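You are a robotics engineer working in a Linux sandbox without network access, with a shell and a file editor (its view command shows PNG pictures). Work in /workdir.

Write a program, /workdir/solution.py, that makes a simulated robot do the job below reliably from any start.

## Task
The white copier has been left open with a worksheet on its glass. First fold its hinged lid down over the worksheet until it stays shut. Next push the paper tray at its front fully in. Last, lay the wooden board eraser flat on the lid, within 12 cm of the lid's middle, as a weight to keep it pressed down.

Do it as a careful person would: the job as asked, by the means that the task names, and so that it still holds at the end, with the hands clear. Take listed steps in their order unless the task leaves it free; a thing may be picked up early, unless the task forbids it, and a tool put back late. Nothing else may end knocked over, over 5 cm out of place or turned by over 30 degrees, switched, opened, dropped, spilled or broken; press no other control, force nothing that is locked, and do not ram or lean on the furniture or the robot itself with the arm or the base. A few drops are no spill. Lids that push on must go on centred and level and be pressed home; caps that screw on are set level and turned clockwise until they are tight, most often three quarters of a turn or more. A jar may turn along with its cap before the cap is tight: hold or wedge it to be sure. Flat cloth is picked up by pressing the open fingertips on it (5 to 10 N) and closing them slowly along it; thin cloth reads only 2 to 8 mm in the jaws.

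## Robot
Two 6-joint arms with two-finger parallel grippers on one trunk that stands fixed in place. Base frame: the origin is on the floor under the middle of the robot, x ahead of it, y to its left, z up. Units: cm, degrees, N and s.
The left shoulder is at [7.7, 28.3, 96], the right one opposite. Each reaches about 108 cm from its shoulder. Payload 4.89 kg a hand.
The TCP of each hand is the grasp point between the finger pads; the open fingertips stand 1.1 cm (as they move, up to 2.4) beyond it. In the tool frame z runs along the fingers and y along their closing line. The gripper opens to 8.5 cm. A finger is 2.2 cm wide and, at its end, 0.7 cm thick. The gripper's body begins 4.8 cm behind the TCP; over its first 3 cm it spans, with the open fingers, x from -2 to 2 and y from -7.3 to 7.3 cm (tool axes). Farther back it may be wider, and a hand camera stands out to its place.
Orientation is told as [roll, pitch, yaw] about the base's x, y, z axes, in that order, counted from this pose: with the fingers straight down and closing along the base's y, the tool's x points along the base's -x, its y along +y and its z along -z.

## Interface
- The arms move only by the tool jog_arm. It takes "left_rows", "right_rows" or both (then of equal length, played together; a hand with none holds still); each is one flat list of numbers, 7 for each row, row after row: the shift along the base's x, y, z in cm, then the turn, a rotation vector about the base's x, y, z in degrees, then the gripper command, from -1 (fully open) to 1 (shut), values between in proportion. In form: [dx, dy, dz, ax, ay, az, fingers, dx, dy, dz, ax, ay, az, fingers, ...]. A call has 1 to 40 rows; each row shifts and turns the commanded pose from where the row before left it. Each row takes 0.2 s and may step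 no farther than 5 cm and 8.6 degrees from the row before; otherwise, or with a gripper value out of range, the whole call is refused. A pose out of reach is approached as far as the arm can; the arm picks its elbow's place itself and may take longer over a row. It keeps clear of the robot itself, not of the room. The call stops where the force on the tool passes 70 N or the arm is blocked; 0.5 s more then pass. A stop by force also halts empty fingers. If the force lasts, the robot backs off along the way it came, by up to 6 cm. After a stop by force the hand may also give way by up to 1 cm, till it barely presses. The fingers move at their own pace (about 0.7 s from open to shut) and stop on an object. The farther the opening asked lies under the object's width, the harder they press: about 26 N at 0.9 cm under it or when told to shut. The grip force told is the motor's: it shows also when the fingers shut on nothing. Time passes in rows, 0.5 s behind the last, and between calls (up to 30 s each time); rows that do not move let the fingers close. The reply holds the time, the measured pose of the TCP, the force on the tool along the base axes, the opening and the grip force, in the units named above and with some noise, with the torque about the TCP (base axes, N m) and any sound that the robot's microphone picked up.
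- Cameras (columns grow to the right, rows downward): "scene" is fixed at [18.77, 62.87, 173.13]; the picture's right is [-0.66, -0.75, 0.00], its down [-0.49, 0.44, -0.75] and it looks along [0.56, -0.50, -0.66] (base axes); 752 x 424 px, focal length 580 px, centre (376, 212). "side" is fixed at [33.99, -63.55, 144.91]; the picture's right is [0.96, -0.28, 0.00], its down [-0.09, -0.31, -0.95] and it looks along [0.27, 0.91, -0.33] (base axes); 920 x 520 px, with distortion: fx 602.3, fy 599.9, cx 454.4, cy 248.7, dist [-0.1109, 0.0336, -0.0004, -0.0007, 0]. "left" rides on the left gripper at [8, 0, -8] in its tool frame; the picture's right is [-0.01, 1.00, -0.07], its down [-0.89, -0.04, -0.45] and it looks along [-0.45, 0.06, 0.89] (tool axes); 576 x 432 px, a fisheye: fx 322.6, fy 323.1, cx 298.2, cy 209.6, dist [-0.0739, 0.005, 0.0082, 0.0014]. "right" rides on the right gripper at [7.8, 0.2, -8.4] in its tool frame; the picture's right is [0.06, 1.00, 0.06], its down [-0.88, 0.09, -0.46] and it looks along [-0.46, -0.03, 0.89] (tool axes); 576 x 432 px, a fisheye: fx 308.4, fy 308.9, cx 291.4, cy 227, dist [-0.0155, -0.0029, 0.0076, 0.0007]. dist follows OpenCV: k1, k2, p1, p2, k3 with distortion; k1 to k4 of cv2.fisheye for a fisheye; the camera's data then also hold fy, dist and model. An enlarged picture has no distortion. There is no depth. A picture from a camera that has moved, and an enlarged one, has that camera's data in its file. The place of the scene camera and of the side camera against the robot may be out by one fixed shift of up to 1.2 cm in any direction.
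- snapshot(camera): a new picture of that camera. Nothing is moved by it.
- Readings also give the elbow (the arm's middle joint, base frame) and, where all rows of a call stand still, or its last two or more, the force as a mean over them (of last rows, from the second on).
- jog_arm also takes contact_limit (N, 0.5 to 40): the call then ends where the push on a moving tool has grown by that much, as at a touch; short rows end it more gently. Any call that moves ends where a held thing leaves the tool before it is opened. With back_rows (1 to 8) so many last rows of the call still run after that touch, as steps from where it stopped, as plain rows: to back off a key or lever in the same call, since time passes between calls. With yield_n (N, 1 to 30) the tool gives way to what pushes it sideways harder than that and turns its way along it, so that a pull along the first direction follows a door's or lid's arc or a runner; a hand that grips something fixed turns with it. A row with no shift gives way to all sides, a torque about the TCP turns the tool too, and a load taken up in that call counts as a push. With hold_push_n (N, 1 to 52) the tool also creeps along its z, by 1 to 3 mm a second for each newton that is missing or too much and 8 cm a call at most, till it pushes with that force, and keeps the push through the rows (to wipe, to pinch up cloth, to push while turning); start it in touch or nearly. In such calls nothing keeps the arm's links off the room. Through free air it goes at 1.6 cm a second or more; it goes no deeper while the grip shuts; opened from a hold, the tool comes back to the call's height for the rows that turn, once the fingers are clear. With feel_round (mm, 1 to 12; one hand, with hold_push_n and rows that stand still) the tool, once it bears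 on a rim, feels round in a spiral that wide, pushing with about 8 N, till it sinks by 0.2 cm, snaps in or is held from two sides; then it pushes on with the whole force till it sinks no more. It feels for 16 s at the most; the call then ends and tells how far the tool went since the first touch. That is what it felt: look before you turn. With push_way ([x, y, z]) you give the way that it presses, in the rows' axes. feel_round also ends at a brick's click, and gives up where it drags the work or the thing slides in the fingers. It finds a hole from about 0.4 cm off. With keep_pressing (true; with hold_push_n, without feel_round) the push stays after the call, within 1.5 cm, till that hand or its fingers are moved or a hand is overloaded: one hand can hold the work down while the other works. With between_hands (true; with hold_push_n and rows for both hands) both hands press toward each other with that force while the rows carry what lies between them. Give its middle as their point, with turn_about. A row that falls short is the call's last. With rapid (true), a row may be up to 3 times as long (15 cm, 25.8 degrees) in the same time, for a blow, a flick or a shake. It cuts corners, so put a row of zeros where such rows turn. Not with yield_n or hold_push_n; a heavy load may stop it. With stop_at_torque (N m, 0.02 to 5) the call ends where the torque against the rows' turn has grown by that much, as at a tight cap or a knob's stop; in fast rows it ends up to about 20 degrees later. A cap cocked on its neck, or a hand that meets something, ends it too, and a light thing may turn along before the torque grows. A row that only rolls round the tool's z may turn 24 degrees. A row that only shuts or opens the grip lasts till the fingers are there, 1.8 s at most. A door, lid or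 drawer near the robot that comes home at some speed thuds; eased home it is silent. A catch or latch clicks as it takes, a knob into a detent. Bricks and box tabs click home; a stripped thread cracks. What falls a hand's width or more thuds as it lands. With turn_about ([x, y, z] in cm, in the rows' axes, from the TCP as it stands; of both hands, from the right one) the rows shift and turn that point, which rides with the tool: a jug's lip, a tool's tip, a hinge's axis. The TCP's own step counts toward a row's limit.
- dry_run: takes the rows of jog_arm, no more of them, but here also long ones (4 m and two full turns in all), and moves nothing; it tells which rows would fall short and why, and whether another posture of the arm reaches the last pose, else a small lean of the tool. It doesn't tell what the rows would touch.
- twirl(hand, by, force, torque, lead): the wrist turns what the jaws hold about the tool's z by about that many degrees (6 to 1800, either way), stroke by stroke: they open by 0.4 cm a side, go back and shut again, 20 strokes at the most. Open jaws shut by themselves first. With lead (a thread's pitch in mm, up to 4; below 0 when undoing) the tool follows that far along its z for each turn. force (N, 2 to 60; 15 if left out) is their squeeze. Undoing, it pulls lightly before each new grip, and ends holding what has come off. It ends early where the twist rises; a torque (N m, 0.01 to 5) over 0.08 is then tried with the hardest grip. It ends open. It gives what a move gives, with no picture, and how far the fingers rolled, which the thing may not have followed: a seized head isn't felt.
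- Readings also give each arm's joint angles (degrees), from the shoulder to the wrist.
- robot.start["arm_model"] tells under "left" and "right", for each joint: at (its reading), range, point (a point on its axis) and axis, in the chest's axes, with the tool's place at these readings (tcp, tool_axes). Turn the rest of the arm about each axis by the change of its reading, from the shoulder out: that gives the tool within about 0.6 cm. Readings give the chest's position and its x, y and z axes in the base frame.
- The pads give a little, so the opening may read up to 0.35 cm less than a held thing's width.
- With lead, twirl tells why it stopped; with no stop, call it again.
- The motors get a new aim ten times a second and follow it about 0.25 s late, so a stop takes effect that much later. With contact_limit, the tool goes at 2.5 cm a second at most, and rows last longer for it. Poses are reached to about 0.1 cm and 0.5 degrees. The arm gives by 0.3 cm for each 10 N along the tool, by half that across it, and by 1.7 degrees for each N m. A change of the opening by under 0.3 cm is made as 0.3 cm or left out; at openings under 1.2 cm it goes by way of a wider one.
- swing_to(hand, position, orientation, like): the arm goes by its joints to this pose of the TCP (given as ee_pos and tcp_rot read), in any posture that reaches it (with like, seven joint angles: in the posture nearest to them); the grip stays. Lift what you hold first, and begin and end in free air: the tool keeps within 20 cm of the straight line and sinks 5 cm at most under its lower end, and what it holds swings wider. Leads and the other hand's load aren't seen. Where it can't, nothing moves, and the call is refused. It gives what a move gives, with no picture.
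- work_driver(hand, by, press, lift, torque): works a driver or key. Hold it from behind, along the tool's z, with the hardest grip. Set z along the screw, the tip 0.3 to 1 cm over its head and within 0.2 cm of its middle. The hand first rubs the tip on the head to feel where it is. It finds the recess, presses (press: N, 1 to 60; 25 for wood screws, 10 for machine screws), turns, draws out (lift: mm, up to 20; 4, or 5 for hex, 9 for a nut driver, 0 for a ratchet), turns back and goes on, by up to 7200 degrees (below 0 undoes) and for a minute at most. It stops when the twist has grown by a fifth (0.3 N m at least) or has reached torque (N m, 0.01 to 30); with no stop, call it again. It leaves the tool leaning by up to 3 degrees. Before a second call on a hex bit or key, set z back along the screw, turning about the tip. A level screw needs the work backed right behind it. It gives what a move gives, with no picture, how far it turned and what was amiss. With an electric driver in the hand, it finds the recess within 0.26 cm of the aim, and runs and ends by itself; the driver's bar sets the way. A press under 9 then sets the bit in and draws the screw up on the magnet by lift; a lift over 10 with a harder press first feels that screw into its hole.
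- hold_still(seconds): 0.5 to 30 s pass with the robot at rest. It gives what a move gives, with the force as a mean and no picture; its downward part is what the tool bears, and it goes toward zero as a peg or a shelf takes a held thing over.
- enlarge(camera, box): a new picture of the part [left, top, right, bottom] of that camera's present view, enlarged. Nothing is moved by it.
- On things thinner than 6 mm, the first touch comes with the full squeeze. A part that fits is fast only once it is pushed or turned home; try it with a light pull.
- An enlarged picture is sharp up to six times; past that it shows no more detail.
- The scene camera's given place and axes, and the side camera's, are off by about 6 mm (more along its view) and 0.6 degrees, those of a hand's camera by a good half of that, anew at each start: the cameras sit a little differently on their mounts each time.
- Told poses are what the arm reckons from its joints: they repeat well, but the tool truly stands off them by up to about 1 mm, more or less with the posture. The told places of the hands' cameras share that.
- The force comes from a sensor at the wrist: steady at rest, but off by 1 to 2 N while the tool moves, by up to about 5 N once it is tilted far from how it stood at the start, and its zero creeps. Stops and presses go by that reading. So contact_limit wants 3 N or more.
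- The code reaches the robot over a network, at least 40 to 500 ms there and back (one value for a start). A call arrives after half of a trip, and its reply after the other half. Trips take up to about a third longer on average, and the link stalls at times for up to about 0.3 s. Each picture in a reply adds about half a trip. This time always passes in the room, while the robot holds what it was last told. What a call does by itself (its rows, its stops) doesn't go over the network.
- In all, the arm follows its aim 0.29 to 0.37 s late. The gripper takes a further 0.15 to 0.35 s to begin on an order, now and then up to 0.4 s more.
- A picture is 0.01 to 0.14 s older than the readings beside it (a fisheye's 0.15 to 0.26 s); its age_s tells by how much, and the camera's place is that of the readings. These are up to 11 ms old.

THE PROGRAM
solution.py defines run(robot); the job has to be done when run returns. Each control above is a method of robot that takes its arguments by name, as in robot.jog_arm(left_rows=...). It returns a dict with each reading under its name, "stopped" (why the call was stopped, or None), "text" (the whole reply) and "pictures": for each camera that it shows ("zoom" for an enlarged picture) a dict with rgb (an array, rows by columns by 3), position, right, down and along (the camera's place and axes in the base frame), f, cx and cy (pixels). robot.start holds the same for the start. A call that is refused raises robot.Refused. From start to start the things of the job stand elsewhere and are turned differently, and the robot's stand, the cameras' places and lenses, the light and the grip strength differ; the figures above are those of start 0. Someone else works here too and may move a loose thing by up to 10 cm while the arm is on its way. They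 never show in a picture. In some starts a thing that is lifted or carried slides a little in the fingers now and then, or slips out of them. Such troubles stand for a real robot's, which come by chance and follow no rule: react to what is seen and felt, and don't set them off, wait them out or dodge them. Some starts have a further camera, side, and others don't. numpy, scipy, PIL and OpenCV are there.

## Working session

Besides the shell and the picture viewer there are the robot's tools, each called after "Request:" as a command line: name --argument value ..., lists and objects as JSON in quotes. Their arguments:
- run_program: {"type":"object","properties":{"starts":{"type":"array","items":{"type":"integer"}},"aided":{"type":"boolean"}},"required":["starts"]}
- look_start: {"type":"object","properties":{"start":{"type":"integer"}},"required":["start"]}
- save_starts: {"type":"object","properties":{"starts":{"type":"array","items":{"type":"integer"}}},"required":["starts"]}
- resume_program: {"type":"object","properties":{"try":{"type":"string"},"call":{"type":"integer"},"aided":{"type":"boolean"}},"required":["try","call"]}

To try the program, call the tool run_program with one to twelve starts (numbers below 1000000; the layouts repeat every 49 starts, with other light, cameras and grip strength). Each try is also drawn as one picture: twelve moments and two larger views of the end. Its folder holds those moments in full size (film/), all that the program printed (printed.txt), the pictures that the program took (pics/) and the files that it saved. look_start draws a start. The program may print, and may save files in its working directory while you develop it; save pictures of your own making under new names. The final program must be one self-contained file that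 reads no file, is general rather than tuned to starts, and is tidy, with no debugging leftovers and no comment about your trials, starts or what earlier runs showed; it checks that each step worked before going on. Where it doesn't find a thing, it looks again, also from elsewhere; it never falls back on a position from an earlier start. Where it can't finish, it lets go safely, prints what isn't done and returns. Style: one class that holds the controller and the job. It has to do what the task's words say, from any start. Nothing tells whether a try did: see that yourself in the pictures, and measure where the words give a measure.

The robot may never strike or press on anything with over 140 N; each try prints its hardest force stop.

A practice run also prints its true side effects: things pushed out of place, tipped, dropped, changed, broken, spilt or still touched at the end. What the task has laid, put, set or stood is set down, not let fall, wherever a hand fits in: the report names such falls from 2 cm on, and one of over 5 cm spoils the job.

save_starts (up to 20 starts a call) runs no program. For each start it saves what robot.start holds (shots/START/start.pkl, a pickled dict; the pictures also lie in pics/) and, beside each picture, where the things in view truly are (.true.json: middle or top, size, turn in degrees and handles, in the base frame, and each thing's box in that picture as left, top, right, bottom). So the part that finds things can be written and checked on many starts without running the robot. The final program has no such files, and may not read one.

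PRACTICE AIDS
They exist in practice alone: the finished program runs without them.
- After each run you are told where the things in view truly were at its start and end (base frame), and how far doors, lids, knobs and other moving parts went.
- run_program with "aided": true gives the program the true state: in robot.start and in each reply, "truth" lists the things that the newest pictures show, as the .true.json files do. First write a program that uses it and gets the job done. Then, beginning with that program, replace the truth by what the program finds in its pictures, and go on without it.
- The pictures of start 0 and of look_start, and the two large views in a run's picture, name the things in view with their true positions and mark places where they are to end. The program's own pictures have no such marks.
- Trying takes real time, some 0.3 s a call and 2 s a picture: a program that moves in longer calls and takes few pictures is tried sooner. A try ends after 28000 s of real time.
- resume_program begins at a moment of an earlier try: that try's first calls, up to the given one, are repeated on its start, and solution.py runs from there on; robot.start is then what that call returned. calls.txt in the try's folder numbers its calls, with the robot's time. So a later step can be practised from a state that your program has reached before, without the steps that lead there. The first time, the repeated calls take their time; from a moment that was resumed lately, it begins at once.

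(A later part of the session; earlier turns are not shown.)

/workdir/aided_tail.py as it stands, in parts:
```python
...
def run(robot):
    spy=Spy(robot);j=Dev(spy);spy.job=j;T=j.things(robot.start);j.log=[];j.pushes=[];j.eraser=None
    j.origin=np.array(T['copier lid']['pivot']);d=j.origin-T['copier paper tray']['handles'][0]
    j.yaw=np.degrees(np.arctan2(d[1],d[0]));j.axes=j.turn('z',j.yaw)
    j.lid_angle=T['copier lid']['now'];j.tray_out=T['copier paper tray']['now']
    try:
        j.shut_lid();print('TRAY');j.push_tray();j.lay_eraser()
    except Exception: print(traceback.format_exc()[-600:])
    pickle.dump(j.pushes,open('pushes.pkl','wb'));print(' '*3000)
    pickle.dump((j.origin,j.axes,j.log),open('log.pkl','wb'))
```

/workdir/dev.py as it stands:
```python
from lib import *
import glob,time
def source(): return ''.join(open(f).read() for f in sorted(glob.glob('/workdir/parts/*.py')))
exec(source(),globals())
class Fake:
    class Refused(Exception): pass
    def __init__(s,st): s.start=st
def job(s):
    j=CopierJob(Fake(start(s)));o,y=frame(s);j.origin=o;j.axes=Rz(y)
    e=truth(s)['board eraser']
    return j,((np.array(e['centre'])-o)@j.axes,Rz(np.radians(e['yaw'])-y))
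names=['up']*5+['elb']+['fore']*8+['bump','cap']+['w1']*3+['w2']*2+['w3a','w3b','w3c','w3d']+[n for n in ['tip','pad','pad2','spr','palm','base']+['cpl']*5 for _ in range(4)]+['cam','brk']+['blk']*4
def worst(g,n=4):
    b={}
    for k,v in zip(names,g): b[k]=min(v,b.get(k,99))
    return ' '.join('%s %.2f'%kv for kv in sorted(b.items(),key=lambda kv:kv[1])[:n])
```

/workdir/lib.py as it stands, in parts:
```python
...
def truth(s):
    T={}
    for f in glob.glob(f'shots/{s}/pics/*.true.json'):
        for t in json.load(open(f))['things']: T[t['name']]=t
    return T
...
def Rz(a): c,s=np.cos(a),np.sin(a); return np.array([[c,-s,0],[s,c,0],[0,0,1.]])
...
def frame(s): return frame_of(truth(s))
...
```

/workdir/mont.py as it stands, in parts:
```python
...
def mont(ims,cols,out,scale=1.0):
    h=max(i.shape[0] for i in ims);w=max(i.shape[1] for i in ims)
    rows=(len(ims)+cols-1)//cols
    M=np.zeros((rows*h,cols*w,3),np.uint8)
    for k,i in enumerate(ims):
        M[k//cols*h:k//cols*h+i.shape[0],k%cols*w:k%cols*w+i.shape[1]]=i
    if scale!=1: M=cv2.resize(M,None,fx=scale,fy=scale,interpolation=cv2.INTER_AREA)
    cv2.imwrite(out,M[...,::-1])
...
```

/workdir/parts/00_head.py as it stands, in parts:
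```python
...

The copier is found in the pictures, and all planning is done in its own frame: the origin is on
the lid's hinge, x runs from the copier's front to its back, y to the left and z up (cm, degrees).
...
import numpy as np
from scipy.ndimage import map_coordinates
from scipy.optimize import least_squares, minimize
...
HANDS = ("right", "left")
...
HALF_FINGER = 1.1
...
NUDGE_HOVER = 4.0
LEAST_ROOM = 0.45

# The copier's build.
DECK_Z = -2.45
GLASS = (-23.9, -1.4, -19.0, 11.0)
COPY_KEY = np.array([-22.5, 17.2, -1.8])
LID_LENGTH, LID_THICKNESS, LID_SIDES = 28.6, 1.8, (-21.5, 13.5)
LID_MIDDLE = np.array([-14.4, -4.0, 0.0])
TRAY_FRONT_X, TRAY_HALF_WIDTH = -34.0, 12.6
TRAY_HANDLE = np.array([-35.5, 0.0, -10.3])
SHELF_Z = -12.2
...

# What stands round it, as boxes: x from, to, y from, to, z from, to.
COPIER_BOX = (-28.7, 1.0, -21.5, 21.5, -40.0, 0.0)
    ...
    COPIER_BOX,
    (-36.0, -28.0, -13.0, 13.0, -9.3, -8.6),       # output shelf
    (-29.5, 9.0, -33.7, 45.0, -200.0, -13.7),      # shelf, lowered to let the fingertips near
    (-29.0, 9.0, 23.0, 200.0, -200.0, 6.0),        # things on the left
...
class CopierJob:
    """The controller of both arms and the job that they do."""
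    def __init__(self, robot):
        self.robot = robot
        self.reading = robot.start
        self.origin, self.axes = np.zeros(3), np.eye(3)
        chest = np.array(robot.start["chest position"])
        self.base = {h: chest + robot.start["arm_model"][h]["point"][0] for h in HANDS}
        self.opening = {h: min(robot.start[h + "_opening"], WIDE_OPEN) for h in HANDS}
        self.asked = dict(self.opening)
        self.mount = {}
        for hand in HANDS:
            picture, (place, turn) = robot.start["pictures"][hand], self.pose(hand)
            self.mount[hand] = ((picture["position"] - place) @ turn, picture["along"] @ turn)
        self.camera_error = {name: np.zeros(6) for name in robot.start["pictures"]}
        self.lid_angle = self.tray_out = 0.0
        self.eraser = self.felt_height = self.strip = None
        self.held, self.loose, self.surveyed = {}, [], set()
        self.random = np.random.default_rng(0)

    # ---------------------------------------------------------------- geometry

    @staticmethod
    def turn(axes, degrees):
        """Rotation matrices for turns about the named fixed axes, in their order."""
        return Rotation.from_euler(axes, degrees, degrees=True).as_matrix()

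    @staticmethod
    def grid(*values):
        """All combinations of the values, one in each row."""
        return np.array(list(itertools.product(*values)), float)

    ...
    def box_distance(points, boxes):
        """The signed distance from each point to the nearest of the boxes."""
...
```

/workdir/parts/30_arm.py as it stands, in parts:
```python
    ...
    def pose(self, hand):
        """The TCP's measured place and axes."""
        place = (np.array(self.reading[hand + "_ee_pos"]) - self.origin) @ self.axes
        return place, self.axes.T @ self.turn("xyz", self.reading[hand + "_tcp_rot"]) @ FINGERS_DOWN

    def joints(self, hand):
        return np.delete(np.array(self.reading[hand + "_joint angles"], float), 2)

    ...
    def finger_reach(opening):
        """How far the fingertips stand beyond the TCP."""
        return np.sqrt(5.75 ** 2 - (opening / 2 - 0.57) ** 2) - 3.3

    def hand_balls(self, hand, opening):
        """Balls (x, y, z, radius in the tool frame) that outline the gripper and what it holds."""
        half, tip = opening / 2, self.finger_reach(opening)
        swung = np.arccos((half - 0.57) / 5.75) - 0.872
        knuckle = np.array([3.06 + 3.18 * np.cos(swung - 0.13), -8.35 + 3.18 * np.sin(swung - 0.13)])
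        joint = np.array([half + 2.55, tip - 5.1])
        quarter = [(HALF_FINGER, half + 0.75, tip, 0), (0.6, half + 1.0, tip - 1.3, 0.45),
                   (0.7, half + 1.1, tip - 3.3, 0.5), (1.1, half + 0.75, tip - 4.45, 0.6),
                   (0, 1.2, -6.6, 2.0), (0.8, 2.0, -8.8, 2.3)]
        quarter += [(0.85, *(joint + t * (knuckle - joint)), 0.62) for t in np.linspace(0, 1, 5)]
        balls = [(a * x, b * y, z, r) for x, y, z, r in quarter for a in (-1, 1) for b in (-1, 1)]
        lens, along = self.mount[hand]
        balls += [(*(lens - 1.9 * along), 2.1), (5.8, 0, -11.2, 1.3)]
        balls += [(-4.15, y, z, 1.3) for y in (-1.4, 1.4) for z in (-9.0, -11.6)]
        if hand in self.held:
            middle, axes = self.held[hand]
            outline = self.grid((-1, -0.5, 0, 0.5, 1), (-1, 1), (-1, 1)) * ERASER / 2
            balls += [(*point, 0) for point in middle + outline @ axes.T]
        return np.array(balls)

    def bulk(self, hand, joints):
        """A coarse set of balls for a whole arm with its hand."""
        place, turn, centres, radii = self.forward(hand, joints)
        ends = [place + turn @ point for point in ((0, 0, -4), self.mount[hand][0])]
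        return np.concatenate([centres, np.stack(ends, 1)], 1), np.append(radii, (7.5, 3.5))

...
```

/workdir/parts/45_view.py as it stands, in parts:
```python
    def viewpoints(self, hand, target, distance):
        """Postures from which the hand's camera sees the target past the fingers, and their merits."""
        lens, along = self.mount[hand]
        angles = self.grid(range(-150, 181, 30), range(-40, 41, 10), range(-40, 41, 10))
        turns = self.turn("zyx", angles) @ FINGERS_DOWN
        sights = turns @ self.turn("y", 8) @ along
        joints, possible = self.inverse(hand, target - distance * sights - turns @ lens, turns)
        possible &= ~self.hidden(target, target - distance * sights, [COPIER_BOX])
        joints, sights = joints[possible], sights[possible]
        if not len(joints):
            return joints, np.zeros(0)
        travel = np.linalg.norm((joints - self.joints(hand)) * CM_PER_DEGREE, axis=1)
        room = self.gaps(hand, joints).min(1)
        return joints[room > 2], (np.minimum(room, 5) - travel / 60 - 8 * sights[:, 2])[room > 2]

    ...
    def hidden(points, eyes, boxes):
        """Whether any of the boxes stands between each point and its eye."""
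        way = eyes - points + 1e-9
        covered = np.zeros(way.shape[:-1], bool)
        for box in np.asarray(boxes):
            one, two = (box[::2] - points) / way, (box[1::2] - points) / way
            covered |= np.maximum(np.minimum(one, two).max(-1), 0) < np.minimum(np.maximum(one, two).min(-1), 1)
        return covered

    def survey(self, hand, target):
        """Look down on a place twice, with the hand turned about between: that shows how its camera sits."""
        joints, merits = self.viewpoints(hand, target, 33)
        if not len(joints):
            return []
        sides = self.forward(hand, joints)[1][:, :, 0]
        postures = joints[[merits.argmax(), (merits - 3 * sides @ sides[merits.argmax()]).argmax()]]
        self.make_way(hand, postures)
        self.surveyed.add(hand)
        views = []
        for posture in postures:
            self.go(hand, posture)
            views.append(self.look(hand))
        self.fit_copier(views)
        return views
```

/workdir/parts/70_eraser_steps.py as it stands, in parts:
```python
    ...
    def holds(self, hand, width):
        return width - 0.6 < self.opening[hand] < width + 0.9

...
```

View /workdir/v/a.png

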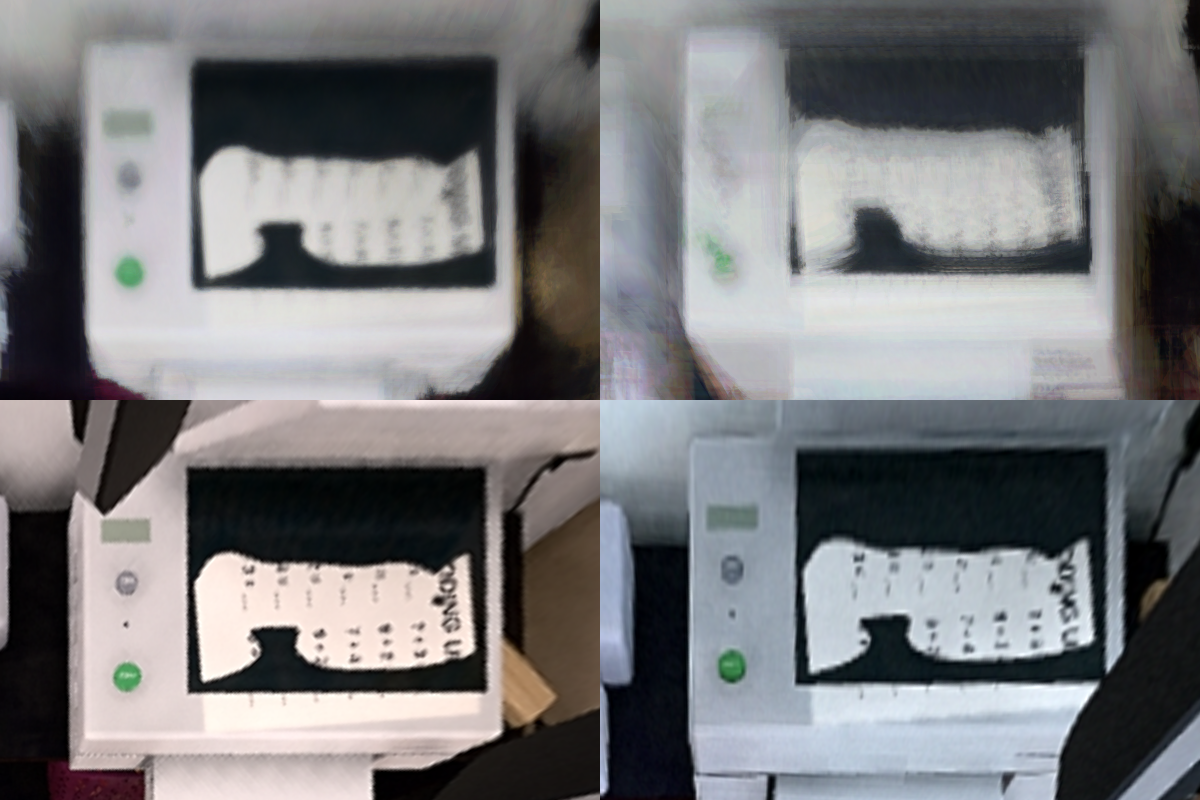

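```bash
cd /workdir && cat > parts/10_camera.py <<'E'
    @staticmethod
    def hidden(points, eyes, boxes):
        """Whether any of the boxes stands between each point and its eye."""
        way = eyes - points + 1e-9
        covered = np.zeros(way.shape[:-1], bool)
        for box in np.asarray(boxes):
            one, two = (box[::2] - points) / way, (box[1::2] - points) / way
            covered |= np.maximum(np.minimum(one, two).max(-1), 0) < np.minimum(np.maximum(one, two).min(-1), 1)
        return covered

    @staticmethod
    def outline(box, radius, eye, spacing):
        """Points on the outline of a box with rounded edges as the eye sees it, and the ways out there."""
        middle, half = np.mean(np.reshape(box, (3, 2)), 1), np.diff(box)[::2] / 2 - radius
        points, ways = [], []
        for axis, one, two in itertools.product(range(3), (-1, 1), (-1, 1)):
            run, sides = np.roll(X, axis), np.roll((0, one, two), axis)
            marks = np.linspace(-half[axis], half[axis], 2 * int(2 * half[axis] / spacing) + 3)[1::2]
            edge = middle + sides * half + np.outer(marks, run)
            out = np.cross(edge - eye, run)
            out *= (np.sign(out @ sides) / np.linalg.norm(out, axis=1))[:, None]
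            on_outline = (out * sides >= 0).all(1)
            points.append((edge + radius * out)[on_outline])
            ways.append(out[on_outline])
        return np.concatenate(points), np.concatenate(ways)

    @staticmethod
    def solve(rows, misses, spreads, prior_misses, prior_spreads):
        """The step that best explains the misses, with little heed of those that disagree with the rest."""
        step = np.zeros(len(prior_spreads))
        for tolerance in (8, 4, 2, 1, 1):
            weights = 1 / (spreads ** 2 + ((misses - rows @ step) / tolerance) ** 2) * spreads
            weighted = rows * weights[:, None] ** 2
            step = np.linalg.solve(weighted.T @ rows + np.diag(prior_spreads ** -2.0),
                                   weighted.T @ misses + prior_misses / prior_spreads ** 2)
        return step

    # ---------------------------------------------------------------- pictures

    def look(self, camera):
        return self.view(camera, self.robot.snapshot(camera=camera)["pictures"][camera])

    def look_round(self):
        return [self.look(camera) for camera in self.camera_error]

    def view(self, camera, picture):
        """A picture, with the state of things as it was taken and a mask of what the robot leaves free."""
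        view = dict(picture, camera=camera, lid_angle=self.lid_angle, colours=picture["rgb"].astype(np.float32))
        free = np.zeros(picture["rgb"].shape[:2], np.uint8)
        free[3:-3, 3:-3] = 1
        if camera in HANDS:
            rows, columns = np.indices(free.shape)
            free[np.hypot(columns - view["cx"], rows - view["cy"]) > 0.97 * view["f"]] = 0
        lens, axes = self.eye(view)
        for hand in HANDS:
            place, turn = self.pose(hand)
            centres, radii = self.bulk(hand, self.joints(hand))
            balls = self.finger_balls(self.opening[hand])
            centres = np.vstack([np.delete(centres[0], -2, 0), place + balls[:, :3] @ turn.T])
            radii = np.append(np.delete(radii, -2), balls[:, 3])
            distances = np.linalg.norm(centres - lens, axis=1)
            ahead = ((centres - lens) @ axes[2] > 0.4 * distances) & (distances > radii + 1)
            sizes = view["f"] * radii[ahead] / np.sqrt(distances[ahead] ** 2 - radii[ahead] ** 2)
            for pixel, size in zip(self.project(view, centres[ahead]), sizes):
                cv2.circle(free, np.clip(pixel, -9999, 9999).astype(int).tolist(), int(size) + 2, 0, -1)
        return dict(view, free=free)

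    def eye(self, view):
        """The camera's place and its axes (rows: right, down, along), corrected by what is known of its seat."""
        axes, error = np.array([view["right"], view["down"], view["along"]]), self.camera_error[view["camera"]]
        return ((view["position"] + error[:3] @ axes - self.origin) @ self.axes,
                Rotation.from_rotvec(-error[3:]).as_matrix() @ axes @ self.axes)

    def project(self, view, points):
        """Where points show in a picture, as column and row."""
        lens, axes = self.eye(view)
        x, y, z = np.moveaxis((points - lens) @ axes.T, -1, 0)
        if view.get("model") == "fisheye":
            radius = np.hypot(x, y) + 1e-9
            angle = np.minimum(np.arctan2(radius, z), 1.3)
            scale = angle * np.polyval([*view["dist"][::-1], 1], angle ** 2) / radius
            x, y = x * scale, y * scale
        else:
            depth = np.maximum(z, 0.75 * np.hypot(x, y) + 1e-9)
            x, y = x / depth, y / depth
            k1, k2, p1, p2, k3 = view.get("dist", np.zeros(5))
            square = x * x + y * y
            scale = np.polyval([k3, k2, k1, 1], square) + 2 * (p1 * y + p2 * x)
            x, y = x * scale + p2 * square, y * scale + p1 * square
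        return np.stack([view["f"] * x + view["cx"], view.get("fy", view["f"]) * y + view["cy"]], -1) - 0.5

    def sample(self, view, image, points):
        """The image's values where the points show, and which of them lie in the picture's free part."""
        pixels = np.moveaxis(self.project(view, points), -1, 0)[::-1]
        return map_coordinates(image, pixels, order=1), map_coordinates(view["free"], pixels, order=0) > 0

    def profiles(self, view, image, points, ways, reach):
        """Values across edges, four to a pixel; which edges are in free view; the size of a pixel there."""
        pixel = np.linalg.norm(points - self.eye(view)[0], axis=-1) / view["f"]
        marks = np.arange(-reach, reach + 0.1, 0.25)[:, None]
        values, free = self.sample(view, image, points[..., None, :] + marks * (pixel[..., None] * ways)[..., None, :])
        return values, free.all(-1), pixel

    def edges(self, view, image, points, ways, reach):
        """How far out from each point the image falls off, whether it clearly does, and a pixel's size there."""
        values, free, pixel = self.profiles(view, image, points, ways, reach + 3)
        steepest = gaussian_filter1d(values, 3, order=1)[:, 12:-12].argmin(1)
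        inside, outside = (values[np.arange(len(values)), steepest + offset] for offset in (0, 24))
        clear = free & (outside < 0.7 * inside - 12) & (steepest > 0) & (steepest < 8 * reach)
        return (steepest / 4 - reach) * pixel, clear, pixel

E
python - <<'E'
p='parts/45_view.py';s=open(p).read()
s=s.replace(s[s.index("    @staticmethod\n    def hidden"):s.index("    def survey")],'');open(p,'w').write(s)
p='parts/30_arm.py';s=open(p).read()
old=s[s.index("    def hand_balls"):s.index("        lens, along = self.mount[hand]")]
new='''    def linkage(self, opening):
        """Points (y, z in the tool frame) along the outer link of a finger."""
        swung = np.arccos((opening / 2 - 0.57) / 5.75) - 1.002
        knuckle = 3.06 + 3.18 * np.cos(swung), -8.35 + 3.18 * np.sin(swung)
        return np.linspace((opening / 2 + 2.55, self.finger_reach(opening) - 5.1), knuckle, 5)

    def finger_balls(self, opening):
        """Balls (x, y, z, radius in the tool frame) that amply cover the fingers in a picture."""
        half, tip, link = opening / 2, self.finger_reach(opening), self.linkage(opening)
        root = half + 0.75, tip - 4.45
        spine = np.vstack([np.linspace((half + 0.35, tip - 0.3), root, 7), np.linspace(root, (1.3, -7.5), 7), link,
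                           np.linspace((0, -7), link[-1], 5), np.linspace(root, link[2], 4)])
        return np.array([(x, side * y, z, 0.95) for y, z in spine for x in (-0.8, 0.2, 1.1) for side in (-1, 1)])

    def hand_balls(self, hand, opening):
        """Balls (x, y, z, radius in the tool frame) that outline the gripper and what it holds."""
        half, tip = opening / 2, self.finger_reach(opening)
        quarter = [(HALF_FINGER, half + 0.75, tip, 0), (0.6, half + 1.0, tip - 1.3, 0.45),
                   (0.7, half + 1.1, tip - 3.3, 0.5), (1.1, half + 0.75, tip - 4.45, 0.6),
                   (0, 1.2, -6.6, 2.0), (0.8, 2.0, -8.8, 2.3)]
        quarter += [(0.85, y, z, 0.62) for y, z in self.linkage(opening)]
        balls = [(a * x, b * y, z, r) for x, y, z, r in quarter for a in (-1, 1) for b in (-1, 1)]
'''
open(p,'w').write(s.replace(old,new))
p='parts/00_head.py';s=open(p).read()
s=s.replace("import map_coordinates","import gaussian_filter1d, map_coordinates")
s=s.replace("""DECK_Z = -2.45
GLASS = (-23.9, -1.4, -19.0, 11.0)
COPY_KEY = np.array([-22.5, 17.2, -1.8])
""","""BODY = (-28.5, 0.9, -21.5, 21.5, -12.2, -1.9)  # boxes are: x from, to, y from, to, z from, to
LID = (-28.6, 0.0, -21.5, 13.5, -1.8, 0.0)
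OUTPUT_SHELF = (-36.0, -28.0, -13.0, 13.0, -9.3, -8.6)
GLASS = (-24.2, -1.2, -19.3, 11.3, -1.8, -1.8)
COPY_KEY, KEY_RADIUS = np.array([-22.5, 17.2, -1.5]), 1.5
""").replace("    (-36.0, -28.0, -13.0, 13.0, -9.3, -8.6),       # output shelf\n","    OUTPUT_SHELF,\n").replace("# What stands round it, as boxes: x from, to, y from, to, z from, to.","# What stands round it.")
s=s.replace("self.held, self.loose, self.surveyed = {}, [], set()","self.held, self.loose, self.views, self.surveyed = {}, [], [], set()")
open(p,'w').write(s)
E
cat > parts/15_copier_sight.py <<'E'
    # ---------------------------------------------------------------- seeing the copier

    def spot_copier(self, views):
        """Set the frame roughly, by the pattern of the open copier's top: dark glass, white deck, green key."""
        self.origin, self.axes = np.zeros(3), np.eye(3)
        yaws, patterns = np.arange(-90, 91, 4), []
        for yaw in yaws:
            spots = self.grid(range(-36, 37), range(-36, 37), [0]).reshape(73, 73, 3) @ self.turn("z", yaw) + LID_MIDDLE
            glass, deck = (self.box_distance(spots, [(*box[:4], -99, 99)]) for box in (GLASS, BODY))
            key = np.linalg.norm((spots - COPY_KEY)[..., :2], axis=-1)
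            parts = [(glass > 0.5) & (deck < 0) & (key > 2), (glass < 0) & ((glass > -1) | (spots[..., 0] > -6)),
                     (deck > 0.5) & (deck < 3) & (abs(spots[..., 0] + 18) < 10), key < 2, (key > 3) & (key < 4.5)]
            white, dark, beside, green, plain = (part / part.sum() for part in parts)
            patterns.append(np.dstack([white - 0.7 * dark - 0.3 * beside, 0.5 * (green - plain)]).astype(np.float32))
        images = []
        for view in views:
            colours = view["colours"] / np.percentile(view["colours"][::4, ::4], 90, axis=(0, 1))
            red, green, blue = np.moveaxis(colours, -1, 0)
            images.append((np.clip(2.5 * colours.min(-1) - 0.9, -0.5, 0.5),
                           np.clip(4 * (green - np.maximum(red, blue)) / (green + 0.2), 0, 1)))
        floor, found = self.grid(range(0, 170), range(-130, 131), [0]).reshape(170, -1, 3), []
        for height in np.arange(76, 108, 2):
            plane = np.zeros((*floor.shape[:2], 2), np.float32)
            for (view, pair), layer in itertools.product(zip(views, images), range(2)):
                plane[..., layer] += np.multiply(*self.sample(view, pair[layer], floor + height * Z))
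            for yaw, pattern in zip(yaws, patterns):
                _, score, _, (column, row) = cv2.minMaxLoc(cv2.matchTemplate(plane, pattern, cv2.TM_CCORR))
                found.append((score, yaw, floor[row + 36, column + 36] + (height - GLASS[5]) * Z))
        _, yaw, middle = max(found, key=lambda option: option[0])
        self.axes = self.turn("z", yaw)
        self.origin = middle - self.axes @ LID_MIDDLE

    def behind_lid(self, view, points):
        hinge = self.turn("y", view["lid_angle"])
        return self.hidden(points @ hinge, self.eye(view)[0] @ hinge, [LID])

    def copier_edges(self, view):
        """Points at which the copier's white gives way to something darker, and the ways across there."""
        lens = self.eye(view)[0]
        round_key = self.turn("z", np.arange(0, 360, 24)[:, None]) @ X
        points, ways = [COPY_KEY + KEY_RADIUS * round_key], [-round_key]
        if view["lid_angle"]:
            corners = self.grid(GLASS[:2], GLASS[2:4], GLASS[5:])[[0, 2, 3, 1]]
            for start, end in zip(corners, np.roll(corners, -1, 0)):
                points.append(np.linspace(start, end, 20)[1:-1])
                ways.append(np.tile(np.cross(Z, end - start), (18, 1)))
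        points, ways = np.concatenate(points), np.concatenate(ways)
        ways = np.cross(np.cross(Z, ways), lens - points)
        ways /= np.linalg.norm(ways, axis=1, keepdims=True)
        solids = [BODY] if view["lid_angle"] else [BODY, LID]
        for solid in solids:
            rim, out = self.outline(solid, CORNER_RADIUS, lens, 2.5 if view["lid_angle"] else 1.2)
            beside = rim + 0.02 * out
            bare = ~self.hidden(2 * beside - lens, lens, [*solids, OUTPUT_SHELF]) & (rim[:, 2] > SHELF_Z + 1)
            bare &= rim[:, 0] < -3
            points, ways = np.vstack([points, rim[bare]]), np.vstack([ways, out[bare]])
        shown = ~self.behind_lid(view, points + 0.02 * ways) & (lens[2] > 4)
        return points[shown], ways[shown]

    def fit_copier(self, views=(), reaches=(6, 3)):
        """Adjust the frame and the cameras' seats to the copier's edges in all views kept so far.

        Returns the share of the expected edge points that are found where the fit has them.
        """
        self.views += views
        cameras = list(self.camera_error)
        spreads = np.concatenate([[1, 1, 1 if self.felt_height is None else 0.05, 0.03],
                                  *(SEAT_ERROR * (0.55 if camera in HANDS else 1.5) for camera in cameras)])
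        for reach in reaches:
            rows, misses, pixels, expected = [], [], [], 20
            for view in self.views:
                (points, ways), (lens, axes) = self.copier_edges(view), self.eye(view)
                miss, clear, pixel = self.edges(view, view["colours"].min(-1), points, ways, reach)
                row = np.zeros((len(points), len(spreads)))
                row[:, :4] = np.column_stack([ways, np.cross(points, ways)[:, 2]])
                first = 4 + 6 * cameras.index(view["camera"])
                row[:, first:first + 6] = -np.hstack([ways @ axes.T, np.cross(points - lens, ways) @ axes.T])
                expected += self.sample(view, view["free"], points)[1].sum()
                rows.append(row[clear])
                misses.append(miss[clear])
                pixels.append(pixel[clear])
            rows, misses, pixels = map(np.concatenate, (rows, misses, pixels))
            lower = 0 if self.felt_height is None else self.origin[2] - self.felt_height
            step = self.solve(rows, misses, np.hypot(pixels, 0.12),
                              -np.concatenate([[0, 0, lower, 0], *self.camera_error.values()]), spreads)
            self.origin = self.origin + self.axes @ step[:3]
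            self.axes = self.axes @ self.turn("z", np.degrees(step[3]))
            for camera, change in zip(cameras, step[4:].reshape(-1, 6)):
                self.camera_error[camera] += change
        return (abs(misses - rows @ step) < 1.5 * pixels + 0.1).sum() / expected

E
sed -i 's/^LID_LENGTH, LID_THICKNESS/CORNER_RADIUS = 0.6\nLID_LENGTH, LID_THICKNESS/; s/^LEAST_ROOM = 0.45/LEAST_ROOM = 0.45\nSEAT_ERROR = np.array([0.3, 0.3, 0.5, 0.006, 0.006, 0.006])  # of a camera on its mount, in cm and radians/' parts/00_head.py
cat > p1.py <<'E'
from dev import *
from multiprocessing import Pool
def err(j,s):
    o,y=frame(s);C=Rz(y);return np.append((j.origin+j.axes@LID_MIDDLE-o)@C-LID_MIDDLE,np.degrees(np.arctan2(j.axes[1,0],j.axes[0,0])-y))
def one(s):
    st=start(s);j=CopierJob(Fake(st));t=time.process_time();j.lid_angle=50.
    V=[j.view(n,p) for n,p in st['pictures'].items() if n not in sys.argv[1:]]
    j.spot_copier(V);e0=err(j,s);t1=time.process_time()
    q=j.fit_copier(V,(12,8,4,3))
    return s,e0,err(j,s),round(q,2),round(t1-t,1),round(time.process_time()-t1,1)
if __name__=='__main__':
  with Pool(2) as p:
    R=p.map(one,range(36))
    for r in R: print(*r)
    E=np.array([r[2] for r in R]);print(E.mean(0),E.std(0),abs(E).max(0))
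E
OMP_NUM_THREADS=1 python p1.py
```

```text
0 [ 0.55  0.3  -0.3   1.09] [ 0.58 -0.5  -1.1   0.18] 0.87 2.7 0.2
1 [-0.47  0.34  0.1  -0.02] [ 0.52 -0.38 -0.79  0.2 ] 0.84 2.7 0.2
2 [ 0.96  0.15 -0.2  -0.74] [ 1.   -0.25 -0.85 -0.03] 0.83 2.6 0.2
3 [ 0.76 -0.44 -1.2   0.16] [ 0.5  -0.6  -0.83  0.16] 0.84 2.6 0.2
4 [ 0.   -0.48 -0.2  -2.51] [ 0.65 -0.51 -1.11  0.06] 0.87 2.7 0.2
5 [-0.11 -0.26  0.   -1.75] [ 0.53 -0.71 -0.47  0.23] 0.87 2.7 0.2
6 [-0.25  0.15 -1.    0.41] [ 0.52 -0.24 -1.08  0.33] 0.85 2.7 0.2
7 [-0.52 -0.09  1.    0.42] [ 0.64 -0.21 -0.97  0.08] 0.88 2.6 0.2
8 [-2.33 -1.05  1.3  -2.35] [ 0.35 -0.59 -0.48 -0.2 ] 0.82 2.6 0.2
9 [ 0.83 -0.56 -0.2  -0.2 ] [-0.03 -0.65 -0.34 -0.13] 0.86 2.6 0.2
10 [-0.61 -0.8  -0.6  -2.2 ] [ 0.5  -0.38 -0.43 -0.05] 0.88 2.7 0.2
11 [0.11 0.27 0.4  0.05] [ 0.28 -0.13 -0.45  0.26] 0.82 2.6 0.2
12 [ 0.78 -0.01 -1.2   2.4 ] [ 0.59 -0.46 -0.92  0.06] 0.83 2.6 0.2
13 [-1.28 -0.39  1.3  -0.35] [ 0.39 -0.29 -0.21  0.01] 0.79 2.5 0.2
14 [ 0.31  0.21 -0.1   1.58] [ 0.49 -0.64 -0.45 -0.06] 0.8 2.7 0.2
15 [-0.15 -0.06 -0.1  -1.78] [ 0.6  -0.62 -0.91  0.32] 0.86 2.6 0.2
16 [-0.58 -0.2   0.   -2.6 ] [ 0.46 -0.15 -0.81  0.14] 0.87 2.6 0.2
17 [-1.33 -0.25  0.1  -5.08] [ 0.38 -0.16 -1.18  0.22] 0.83 2.6 0.2
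18 [-0.72 -0.11  1.1   1.79] [ 0.47 -0.09 -0.84  0.32] 0.84 2.6 0.2
19 [ 2.02 -0.81 -2.6   0.85] [ 0.63 -0.49 -1.12 -0.17] 0.81 2.8 0.3
20 [-0.16 -0.73  0.5   1.34] [ 0.52 -0.65 -0.68 -0.12] 0.86 2.6 0.2
21 [ 0.81 -0.03 -1.4  -1.12] [ 0.47 -0.16 -0.9   0.25] 0.86 2.6 0.2
22 [-0.57  0.39  0.9  -1.77] [ 0.56 -0.09 -1.48  0.3 ] 0.82 2.7 0.2
23 [ 1.09  0.49 -0.6   0.3 ] [ 0.74 -0.06 -0.52  0.12] 0.87 2.7 0.2
24 [ 0.14 -0.11 -1.1   1.25] [ 0.31 -0.67 -1.33 -0.17] 0.83 2.6 0.2
25 [ 1.75  0.83 -1.    1.03] [ 0.91 -0.18 -1.04  0.15] 0.8 2.7 0.2
26 [-0.41 -0.02  1.4   0.51] [ 0.89 -0.69 -0.46  0.15] 0.85 2.6 0.2
27 [ 0.59  0.32 -0.1   0.73] [ 0.62 -0.3  -1.13  0.34] 0.8 2.6 0.2
28 [-0.25  0.5   0.2  -1.38] [ 0.27 -0.51 -0.55  0.2 ] 0.86 2.7 0.2
29 [ 0.55 -0.56 -0.2  -1.98] [ 0.77 -0.16 -0.73  0.2 ] 0.82 2.6 0.2
30 [ 0.66  1.04 -1.   -1.97] [ 0.61 -0.13 -0.43  0.05] 0.85 2.6 0.3
31 [-0.44  0.32  0.2  -0.76] [ 0.48 -0.47 -0.85 -0.19] 0.81 2.7 0.3
32 [ 1.26  0.01 -2.4  -1.73] [ 0.79 -0.66 -1.12  0.  ] 0.81 2.8 0.2
33 [ 0.32 -0.13  0.3  -0.04] [ 0.16 -0.63 -0.54 -0.08] 0.74 2.7 0.2
34 [-1.75 -0.51  0.5  -3.  ] [ 0.56 -0.37 -1.08 -0.06] 0.86 2.6 0.2
35 [ 0.98 -0.04 -1.3   0.64] [ 0.03  0.03 -1.14  0.23] 0.87 2.7 0.2
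[ 0.52 -0.38 -0.81  0.09] [0.22 0.22 0.31 0.16] [1.   0.71 1.48 0.34]
```

```bash
cd /workdir && cat >> dev.py <<'E'
RUNS=[r for r in sorted(glob.glob('runs/016_*'))]+['runs/015_start%d'%s for s in (22,14,8)]
def logged(j,run):
    """views of a logged run: (kind, view, eraser truth, reading)"""
    out=[];felt=None
    for l in pickle.load(open(run+'/log.pkl','rb'))[2]:
        if l[0]=='felt': felt=l[1];continue
        j.reading=l[4];j.lid_angle=0.;j.opening={h:float(np.clip(l[4][h+'_opening'],0,8.5)) for h in HANDS}
        out.append((l[0],j.view(l[1],l[2]),l[3],l[4]))
    return out,felt
E
cat > p2.py <<'E'
from dev import *
import collections
def cls(p,shut):
    if np.linalg.norm(p-COPY_KEY)<2: return 'key'
    if abs(p[2]-GLASS[5])<1e-6:
        return 'glass'+['x0','x1','y0','y1'][np.argmin(abs(np.array(GLASS[:4])-p[[0,0,1,1]]))]
    top='lid' if p[2]>BODY[5]+.01 else 'body';z1=0 if top=='lid' else BODY[5]
    if p[2]<z1-CORNER_RADIUS-.01: return 'vert'+('R' if p[1]<0 else 'L')
    return top+('front' if p[0]<-28.5+CORNER_RADIUS+.1 else 'R' if p[1]<0 else 'L')
D=[]
for s in range(36):
    j,_=job(s);j.lid_angle=truth(s)['copier lid']['now'];V=[j.view(n,p) for n,p in start(s)['pictures'].items()]
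    for r in RUNS:
        if r.endswith('start%d'%s): V+=[v for k,v,_,_ in logged(j,r)[0] if k in('look','see') or v['camera'] in HANDS]
    D.append((j,V))
N=['key','glassx0','glassx1','glassy0','glassy1','vertR','vertL','lidfront','lidR','lidL','bodyfront','bodyR','bodyL'];n=3*len(N)+1
th=np.zeros(n)
for it,reach in enumerate((10,6,4,3,3)):
    H=np.eye(n)/.7**2;g=-H@th;res=collections.defaultdict(list);loc=[]
    for j,V in D:
        cams=list(j.camera_error);A=[];B=[];b=[];S=[]
        for v in V:
            P,W=j.copier_edges(v);lens,ax=j.eye(v)
            if not len(P): continue
            c=np.array([N.index(cls(p,not v['lid_angle'])) for p in P]);rad=(c==0)[:,None]*(P-COPY_KEY)/KEY_RADIUS
            P=P+th[:-1].reshape(-1,3)[c]+rad*th[-1]
            m,ok,px=j.edges(v,v['colours'].min(-1),P,W,reach)
            for i in np.flatnonzero(ok):
                a=np.zeros(n);a[3*c[i]:3*c[i]+3]=W[i];a[-1]=rad[i]@W[i];r=np.zeros(24);f=6*cams.index(v['camera']);r[f:f+6]=-np.r_[ax@W[i],ax@np.cross(P[i]-lens,W[i])]
                A.append(a);B.append(r);b.append(m[i]);S.append(np.hypot(px[i],.12));res[N[c[i]]].append(m[i])
        A,B,b,S=map(np.array,(A,B,b,S));w=(S/(S**2+(b/[8,3,1,1,1][it])**2))[:,None];A*=w;B*=w;b=b*w[:,0]
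        sp=np.concatenate([SEAT_ERROR*(.55 if c in HANDS else 1.5) for c in cams]);K=np.linalg.inv(B.T@B+np.diag(sp**-2));gb=B.T@b-np.concatenate(list(j.camera_error.values()))/sp**2
        H+=A.T@A-A.T@B@K@B.T@A;g+=A.T@b-A.T@B@K@gb;loc.append((j,K,gb,B.T@A))
    d=np.linalg.solve(H,g);th+=d
    for j,K,gb,BA in loc:
        for c,x in zip(j.camera_error,(K@(gb-BA@d)).reshape(-1,6)): j.camera_error[c]+=x
sd=np.sqrt(np.diag(np.linalg.inv(H)))
for i,k in enumerate(N): print(k,th[3*i:3*i+3],sd[3*i:3*i+3],len(res[k]),'mad %.3f'%np.median(np.abs(res[k])) if res[k] else '')
print('keyr',th[-1])
for c in cams:
    E=np.array([j.camera_error[c] for j,_ in D])*[1,1,1,57,57,57];print(c,E.mean(0),E.std(0))
E
OMP_NUM_THREADS=1 python p2.py
```

```text
key [ 0.04 -0.04 -0.53] [0.04 0.03 0.05] 1942 mad 0.058
glassx0 [ 0.28  0.   -0.45] [0.04 0.7  0.05] 2149 mad 0.000
glassx1 [ 0.13  0.   -0.51] [0.1  0.7  0.08] 1571 mad 0.000
glassy0 [ 0.   -0.22 -0.63] [0.7  0.04 0.06] 1828 mad 0.000
glassy1 [ 0.   -0.4  -0.54] [0.7  0.03 0.05] 1692 mad 0.000
vertR [-0.    0.07  0.1 ] [0.07 0.07 0.69] 50 mad 0.019
vertL [0. 0. 0.] [0.7 0.7 0.7] 0 
lidfront [0. 0. 0.] [0.7 0.7 0.7] 0 
lidR [0. 0. 0.] [0.7 0.7 0.7] 0 
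lidL [0. 0. 0.] [0.7 0.7 0.7] 0 
bodyfront [0.   0.   0.02] [0.08 0.7  0.7 ] 13 mad 0.049
bodyR [ 0.   -0.12  0.01] [0.7  0.07 0.7 ] 23 mad 0.000
bodyL [0. 0. 0.] [0.7 0.7 0.7] 0 
keyr -0.06156137797388909
scene [ 0.02  0.05  0.17 -0.19  0.05  0.08] [0.12 0.13 0.5  0.31 0.3  0.25]
right [ 0.02  0.01 -0.04 -0.02  0.04 -0.01] [0.09 0.11 0.22 0.19 0.16 0.11]
left [ 0.03  0.02 -0.09 -0.06  0.04  0.01] [0.09 0.1  0.2  0.18 0.15 0.1 ]
side [ 0.03  0.1   0.15 -0.24  0.    0.01] [0.1  0.09 0.46 0.19 0.2  0.18]
```

```bash
cd /workdir && python - <<'E'
p='parts/15_copier_sight.py';s=open(p).read()
old=s[s.index("        solids = [BODY] if"):s.index("    def fit_copier")]
new='''        shown = ~self.behind_lid(view, points) & (lens[2] > 4)
        points, ways = points[shown], ways[shown]
        solids = {BODY} if view["lid_angle"] else {BODY, LID}
        for solid in solids:
            rim, out = self.outline(solid, CORNER_RADIUS, lens, 2.5 if view["lid_angle"] else 1.2)
            bare = ~self.hidden(2 * rim - lens, lens, [*solids - {solid}, OUTPUT_SHELF])
            bare &= (rim[:, 0] < -3) & (rim[:, 2] > SHELF_Z + 1)
            if view["lid_angle"]:
                bare &= ~self.behind_lid(view, rim)
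            points, ways = np.vstack([points, rim[bare]]), np.vstack([ways, out[bare]])
        return points, ways

'''
open(p,'w').write(s.replace(old,new))
p='parts/00_head.py';s=open(p).read()
s=s.replace("-12.2, -1.9)","-12.2, -2.45)").replace("(-24.2, -1.2, -19.3, 11.3, -1.8, -1.8)","(-23.9, -1.05, -19.5, 10.9, -2.3, -2.3)").replace("[-22.5, 17.2, -1.5]), 1.5","[-22.45, 17.15, -2.0]), 1.45")
open(p,'w').write(s)
E
OMP_NUM_THREADS=1 python p2.py
```

```text
key [-0.07  0.06  0.06] [0.03 0.02 0.03] 1888 mad 0.056
glassx0 [-0.04  0.    0.08] [0.03 0.7  0.04] 2154 mad 0.000
glassx1 [-0.04  0.    0.03] [0.08 0.7  0.07] 1591 mad 0.000
glassy0 [ 0.    0.05 -0.08] [0.7  0.02 0.04] 1816 mad 0.000
glassy1 [0.   0.05 0.01] [0.7  0.02 0.04] 1688 mad 0.000
vertR [-0.05  0.01  0.53] [0.03 0.02 0.14] 628 mad 0.097
vertL [-0.09  0.09  0.  ] [0.04 0.04 0.7 ] 377 mad 0.119
lidfront [0.12 0.   0.07] [0.03 0.7  0.06] 109 mad 0.039
lidR [ 0.   -0.    0.05] [0.7  0.01 0.03] 935 mad 0.021
lidL [ 0.   -0.14 -0.2 ] [0.7  0.45 0.4 ] 4 mad 0.017
bodyfront [-0.05  0.   -0.09] [0.05 0.7  0.11] 55 mad 0.000
bodyR [ 0.   -0.03 -0.02] [0.7  0.03 0.05] 694 mad 0.054
bodyL [0.   0.08 0.02] [0.7  0.03 0.04] 684 mad 0.043
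keyr -0.011787007867564783
scene [ 0.02  0.06  0.2  -0.18  0.04  0.07] [0.12 0.12 0.5  0.31 0.3  0.26]
right [ 0.05 -0.   -0.06 -0.02  0.07 -0.  ] [0.09 0.12 0.27 0.2  0.17 0.13]
left [ 0.05  0.03 -0.1  -0.05  0.05  0.01] [0.1  0.1  0.25 0.17 0.16 0.1 ]
side [ 0.01  0.09  0.17 -0.22 -0.01  0.01] [0.1  0.09 0.46 0.2  0.2  0.19]
```

```bash
cd /workdir && python - <<'E'
p='parts/00_head.py';s=open(p).read()
s=s.replace("(-23.9, -1.05, -19.5, 10.9, -2.3, -2.3)","(-23.95, -1.1, -19.45, 10.95, -2.3, -2.3)").replace("[-22.45, 17.15, -2.0]","[-22.5, 17.2, -1.95]").replace("LID = (-28.6,","LID = (-28.5,")
s=s.replace("TRAY_FRONT_X, TRAY_HALF_WIDTH = -34.0, 12.6","TRAY = (-34.0, -16.0, -12.6, 12.6, -12.0, -9.6)")
open(p,'w').write(s)
E
cat >> parts/15_copier_sight.py <<'E'
    def contrast(self, view, points, ways):
        """For each point in free view: how clearly (-1 to 1) the brightness falls or rises across it."""
        values, free, _ = self.profiles(view, view["colours"].min(-1), points, ways, 4.5)
        slopes = gaussian_filter1d(gaussian_filter1d(np.log(values + 25), 3, order=1), 1.5, axis=0)[free, 12:-12]
        return np.tanh(-slopes[np.arange(len(slopes)), abs(slopes).argmax(1)] / 0.015)

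    def see_lid(self, views):
        """The angle at which the open lid's outline shows best."""
        angles, scores = np.arange(12, 86, 1.5), []
        for angle in angles:
            hinge, score = self.turn("y", angle), 0.0
            for view in views:
                rim, out = self.outline(LID, CORNER_RADIUS, self.eye(view)[0] @ hinge, 1.0)
                far = rim[:, 0] < -10
                score += (abs(self.contrast(view, rim[far] @ hinge.T, out[far] @ hinge.T)) - 0.4).sum()
            scores.append(score)
        self.dbg = angles, np.array(scores)
        return angles[np.argmax(scores)]

    def see_tray(self, views):
        """How far out the tray stands, by the outline of its front."""
        slides, scores = np.arange(0, 22.1, 0.25), []
        for slide in slides:
            score = 0.0
            for view in views:
                lens = self.eye(view)[0]
                rim, out = self.outline(TRAY, 0.1, lens + slide * X, 0.7)
                front = rim[:, 0] < TRAY[0] + 3
                rim, out = rim[front] - slide * X, out[front]
                shown = ~self.hidden(rim, lens, [BODY, OUTPUT_SHELF]) & ~self.behind_lid(view, rim)
                score += (self.contrast(view, rim[shown], out[shown]) - 0.4).sum()
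            scores.append(score)
        self.dbg = slides, np.array(scores)
        return slides[gaussian_filter1d(scores, 1).argmax()]

E
cat > p1.py <<'E'
from dev import *
from multiprocessing import Pool
def err(j,s):
    o,y=frame(s);C=Rz(y);return np.append((j.origin+j.axes@LID_MIDDLE-o)@C-LID_MIDDLE,np.degrees(np.arctan2(j.axes[1,0],j.axes[0,0])-y))
def one(s):
    st=start(s);j=CopierJob(Fake(st));t=time.process_time();j.lid_angle=50.;T=truth(s)
    V=[j.view(n,p) for n,p in st['pictures'].items() if n not in sys.argv[1:]]
    j.spot_copier(V);e0=err(j,s);t1=time.process_time()
    q=j.fit_copier(V,(12,8,4,3));o=''
    for f,k,w in ((j.see_lid,'copier lid',5),(j.see_tray,'copier paper tray',1)):
        a=f(V);x,y=j.dbg;far=abs(x-T[k]['now'])>w;o+=' | %5.1f %4.0f vs %4.0f at %5.1f'%(a-T[k]['now'],y[~far].max(),y[far].max(),x[far][y[far].argmax()]-T[k]['now'])
    return s,err(j,s),round(q,2),o,round(t1-t,1),round(time.process_time()-t1,1)
if __name__=='__main__':
  with Pool(2) as p:
    R=p.map(one,range(36))
    for r in R: print(*r)
    E=np.array([r[1] for r in R]);print(E.mean(0),E.std(0),abs(E).max(0))
E
OMP_NUM_THREADS=1 python p1.py side
```

```text
0 [ 0.09 -0.15 -0.49  0.11] 0.76  |  -0.5   48 vs   40 at -33.5 |   0.6   48 vs   39 at  -1.9 2.4 4.8
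1 [-0.13  0.    0.18  0.15] 0.84  |   0.0   49 vs   40 at -37.5 |  -2.0   64 vs   77 at  -1.8 2.4 4.9
2 [ 0.5   0.08 -0.06  0.13] 0.81  |  -0.5   49 vs   42 at -38.0 |   0.5   70 vs   62 at  -1.8 2.3 5.0
3 [-0.04 -0.27 -0.    0.18] 0.85  |  -0.5   57 vs   47 at -38.0 |  -1.8   66 vs   82 at  -1.8 2.4 5.1
4 [-0.04 -0.24 -0.15  0.07] 0.85  |  -0.5   56 vs   39 at -27.5 |   0.6   60 vs   51 at  -1.7 2.5 5.0
5 [ 0.22 -0.57  0.18  0.15] 0.87  |  -0.2   50 vs   39 at -22.7 |   0.5   59 vs   48 at  -2.0 2.4 4.8
6 [ 0.03  0.1  -0.29  0.39] 0.86  | -30.5   27 vs   42 at -30.5 |   0.7   71 vs   57 at  -1.8 2.4 4.9
7 [ 0.08  0.07 -0.13  0.07] 0.88  |   0.2   41 vs   37 at -38.8 |  -1.8   62 vs   70 at  -1.8 2.3 5.0
8 [-0.11 -0.35  0.21 -0.06] 0.81  |  -0.5   51 vs   41 at -18.5 |   0.5   72 vs   20 at   1.2 2.4 5.1
9 [-0.47 -0.4   0.32 -0.09] 0.82  |   0.2   52 vs   46 at -35.8 |   0.3   42 vs   38 at  -2.5 2.5 5.0
10 [-0.08 -0.09  0.39  0.05] 0.86  |  -0.2   60 vs   42 at -24.2 |   0.5   58 vs   35 at  -2.5 2.4 5.0
11 [-0.01  0.05  0.05  0.21] 0.84  |  -0.5   53 vs   48 at -38.0 |  -1.9   43 vs   78 at  -1.9 2.3 4.8
12 [ 0.09 -0.09 -0.11  0.12] 0.89  | -35.6   44 vs   53 at -35.6 |   0.6   71 vs   53 at  -1.9 2.3 4.7
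13 [ 0.2  -0.05  0.16  0.04] 0.82  |  -1.2   51 vs   31 at -26.7 |   0.5   66 vs   64 at  -2.0 2.4 4.9
14 [ 0.07 -0.43  0.17 -0.04] 0.8  | -38.0   42 vs   56 at -38.0 |   0.5   79 vs   74 at  -2.0 2.4 5.0
15 [ 0.01 -0.19 -0.05  0.33] 0.88  | -36.5   51 vs   59 at -36.5 |   0.8   76 vs   65 at  -1.8 2.4 5.0
16 [-0.21  0.16  0.12  0.08] 0.86  |  -0.3   66 vs   52 at -15.3 |   0.2   62 vs   26 at  -2.5 2.3 4.8
17 [-0.06  0.08 -0.53  0.28] 0.8  | -16.9   36 vs   42 at -16.9 |   0.4   59 vs   52 at  -1.9 2.4 4.8
18 [ 0.15  0.12 -0.2   0.36] 0.84  | -44.3   23 vs   72 at -44.3 |   0.4   81 vs   70 at  -2.4 2.4 5.0
19 [ 0.08 -0.17 -0.28 -0.08] 0.88  | -18.2   48 vs   52 at -18.2 |   0.3   86 vs   63 at  -2.2 2.5 5.0
20 [-0.06 -0.46  0.17 -0.13] 0.86  | -41.9   34 vs   50 at -41.9 |   0.1   89 vs   61 at  -2.6 2.4 5.0
21 [-0.02  0.16 -0.13  0.26] 0.86  | -32.6   52 vs   63 at -32.6 |   0.5   69 vs   55 at  -2.0 2.4 4.8
22 [ 0.11  0.07 -0.83  0.27] 0.86  |   0.4  109 vs   57 at -35.6 |  -2.1   62 vs   70 at  -1.8 2.3 4.7
23 [0.35 0.18 0.07 0.06] 0.86  |   0.6   61 vs   41 at -24.9 |   0.4   74 vs   67 at  -1.8 2.3 4.9
24 [-0.26 -0.39 -0.52 -0.26] 0.86  |   0.2   56 vs   43 at -25.3 |   0.5   57 vs   36 at  -2.5 2.3 4.7
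25 [ 0.43 -0.07 -0.24  0.23] 0.64  |  -0.6   80 vs   66 at  -8.1 |   0.7   66 vs   56 at  -2.1 2.4 5.0
26 [ 0.4  -0.4   0.25  0.25] 0.87  | -29.8   52 vs   68 at -29.8 |   0.5   73 vs   61 at  -2.3 2.5 4.8
27 [ 0.07  0.02 -0.29  0.33] 0.88  | -41.3   34 vs   61 at -41.3 |   0.5   77 vs   38 at   1.0 2.4 4.7
28 [-0.21 -0.21  0.24  0.26] 0.89  | -37.6   40 vs   68 at -37.6 |   0.5   82 vs   69 at  -2.0 2.3 4.9
29 [0.22 0.22 0.15 0.22] 0.88  |   0.0   76 vs   49 at -24.0 |   0.6   80 vs   35 at   1.6 2.3 4.7
30 [ 0.2   0.11  0.25 -0.01] 0.87  |  -0.3   57 vs   39 at -16.8 |   0.5   78 vs   55 at  -2.0 2.3 4.7
31 [-0.09 -0.2  -0.01 -0.04] 0.84  | -34.1   49 vs   51 at -34.1 |   0.5   86 vs   70 at  -2.0 2.3 4.7
32 [ 4.72 -0.75 -4.15  0.79] 0.54  | -43.2   -4 vs   35 at -43.2 |  -8.8   15 vs   30 at  -8.5 2.4 4.8
33 [-0.23 -0.28  0.22 -0.01] 0.86  |   0.7   94 vs   43 at -32.3 |   0.6   62 vs   66 at  -1.9 2.4 5.0
34 [ 0.27 -0.08 -0.56 -0.05] 0.85  |  -0.4   82 vs   46 at -24.4 |  -2.0   61 vs   73 at  -1.8 2.4 5.0
35 [-0.37  0.26 -0.55  0.14] 0.86  | -38.0   40 vs   61 at -38.0 |   0.3   79 vs   40 at  -2.4 2.3 4.7
[ 0.16 -0.12 -0.18  0.13] [0.8  0.24 0.73 0.19] [4.72 0.75 4.15 0.79]
```

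```bash
cd /workdir && cat > t.py <<'E'
from dev import *
ims=[]
for s,n in ((1,'left'),(1,'right'),(0,'side'),(8,'left'),(32,'left'),(32,'right')):
    j,_=job(s);T=truth(s);j.lid_angle=T['copier lid']['now'];v=j.view(n,start(s)['pictures'][n]);sl=T['copier paper tray']['now']
    im=v['rgb'].copy();im[v['free']==0]=im[v['free']==0]//2+np.uint8([60,0,0])
    lens=j.eye(v)[0];rim=j.outline(TRAY,.1,lens+sl*X,1.5)[0]-sl*X;H=j.turn('y',j.lid_angle);P=np.vstack([rim,j.outline(LID,.6,lens@H,2)[0]@H.T])
    k=2 if s==32 else 4;c=(j.project(v,np.array([[-30.,0,-10]]))[0]-(300/k,250/k)).astype(int).clip(0)
    im=cv2.resize(im[c[1]:c[1]+500//k,c[0]:c[0]+600//k],None,fx=k,fy=k,interpolation=cv2.INTER_CUBIC)
    for u in (j.project(v,P)-c+.5)*k: cv2.circle(im,u.astype(int).tolist(),1,(0,255,0),-1)
    ims.append(im)
mont(ims,3,'v/a.png')
E
python t.py
```

```text
(no output)
```

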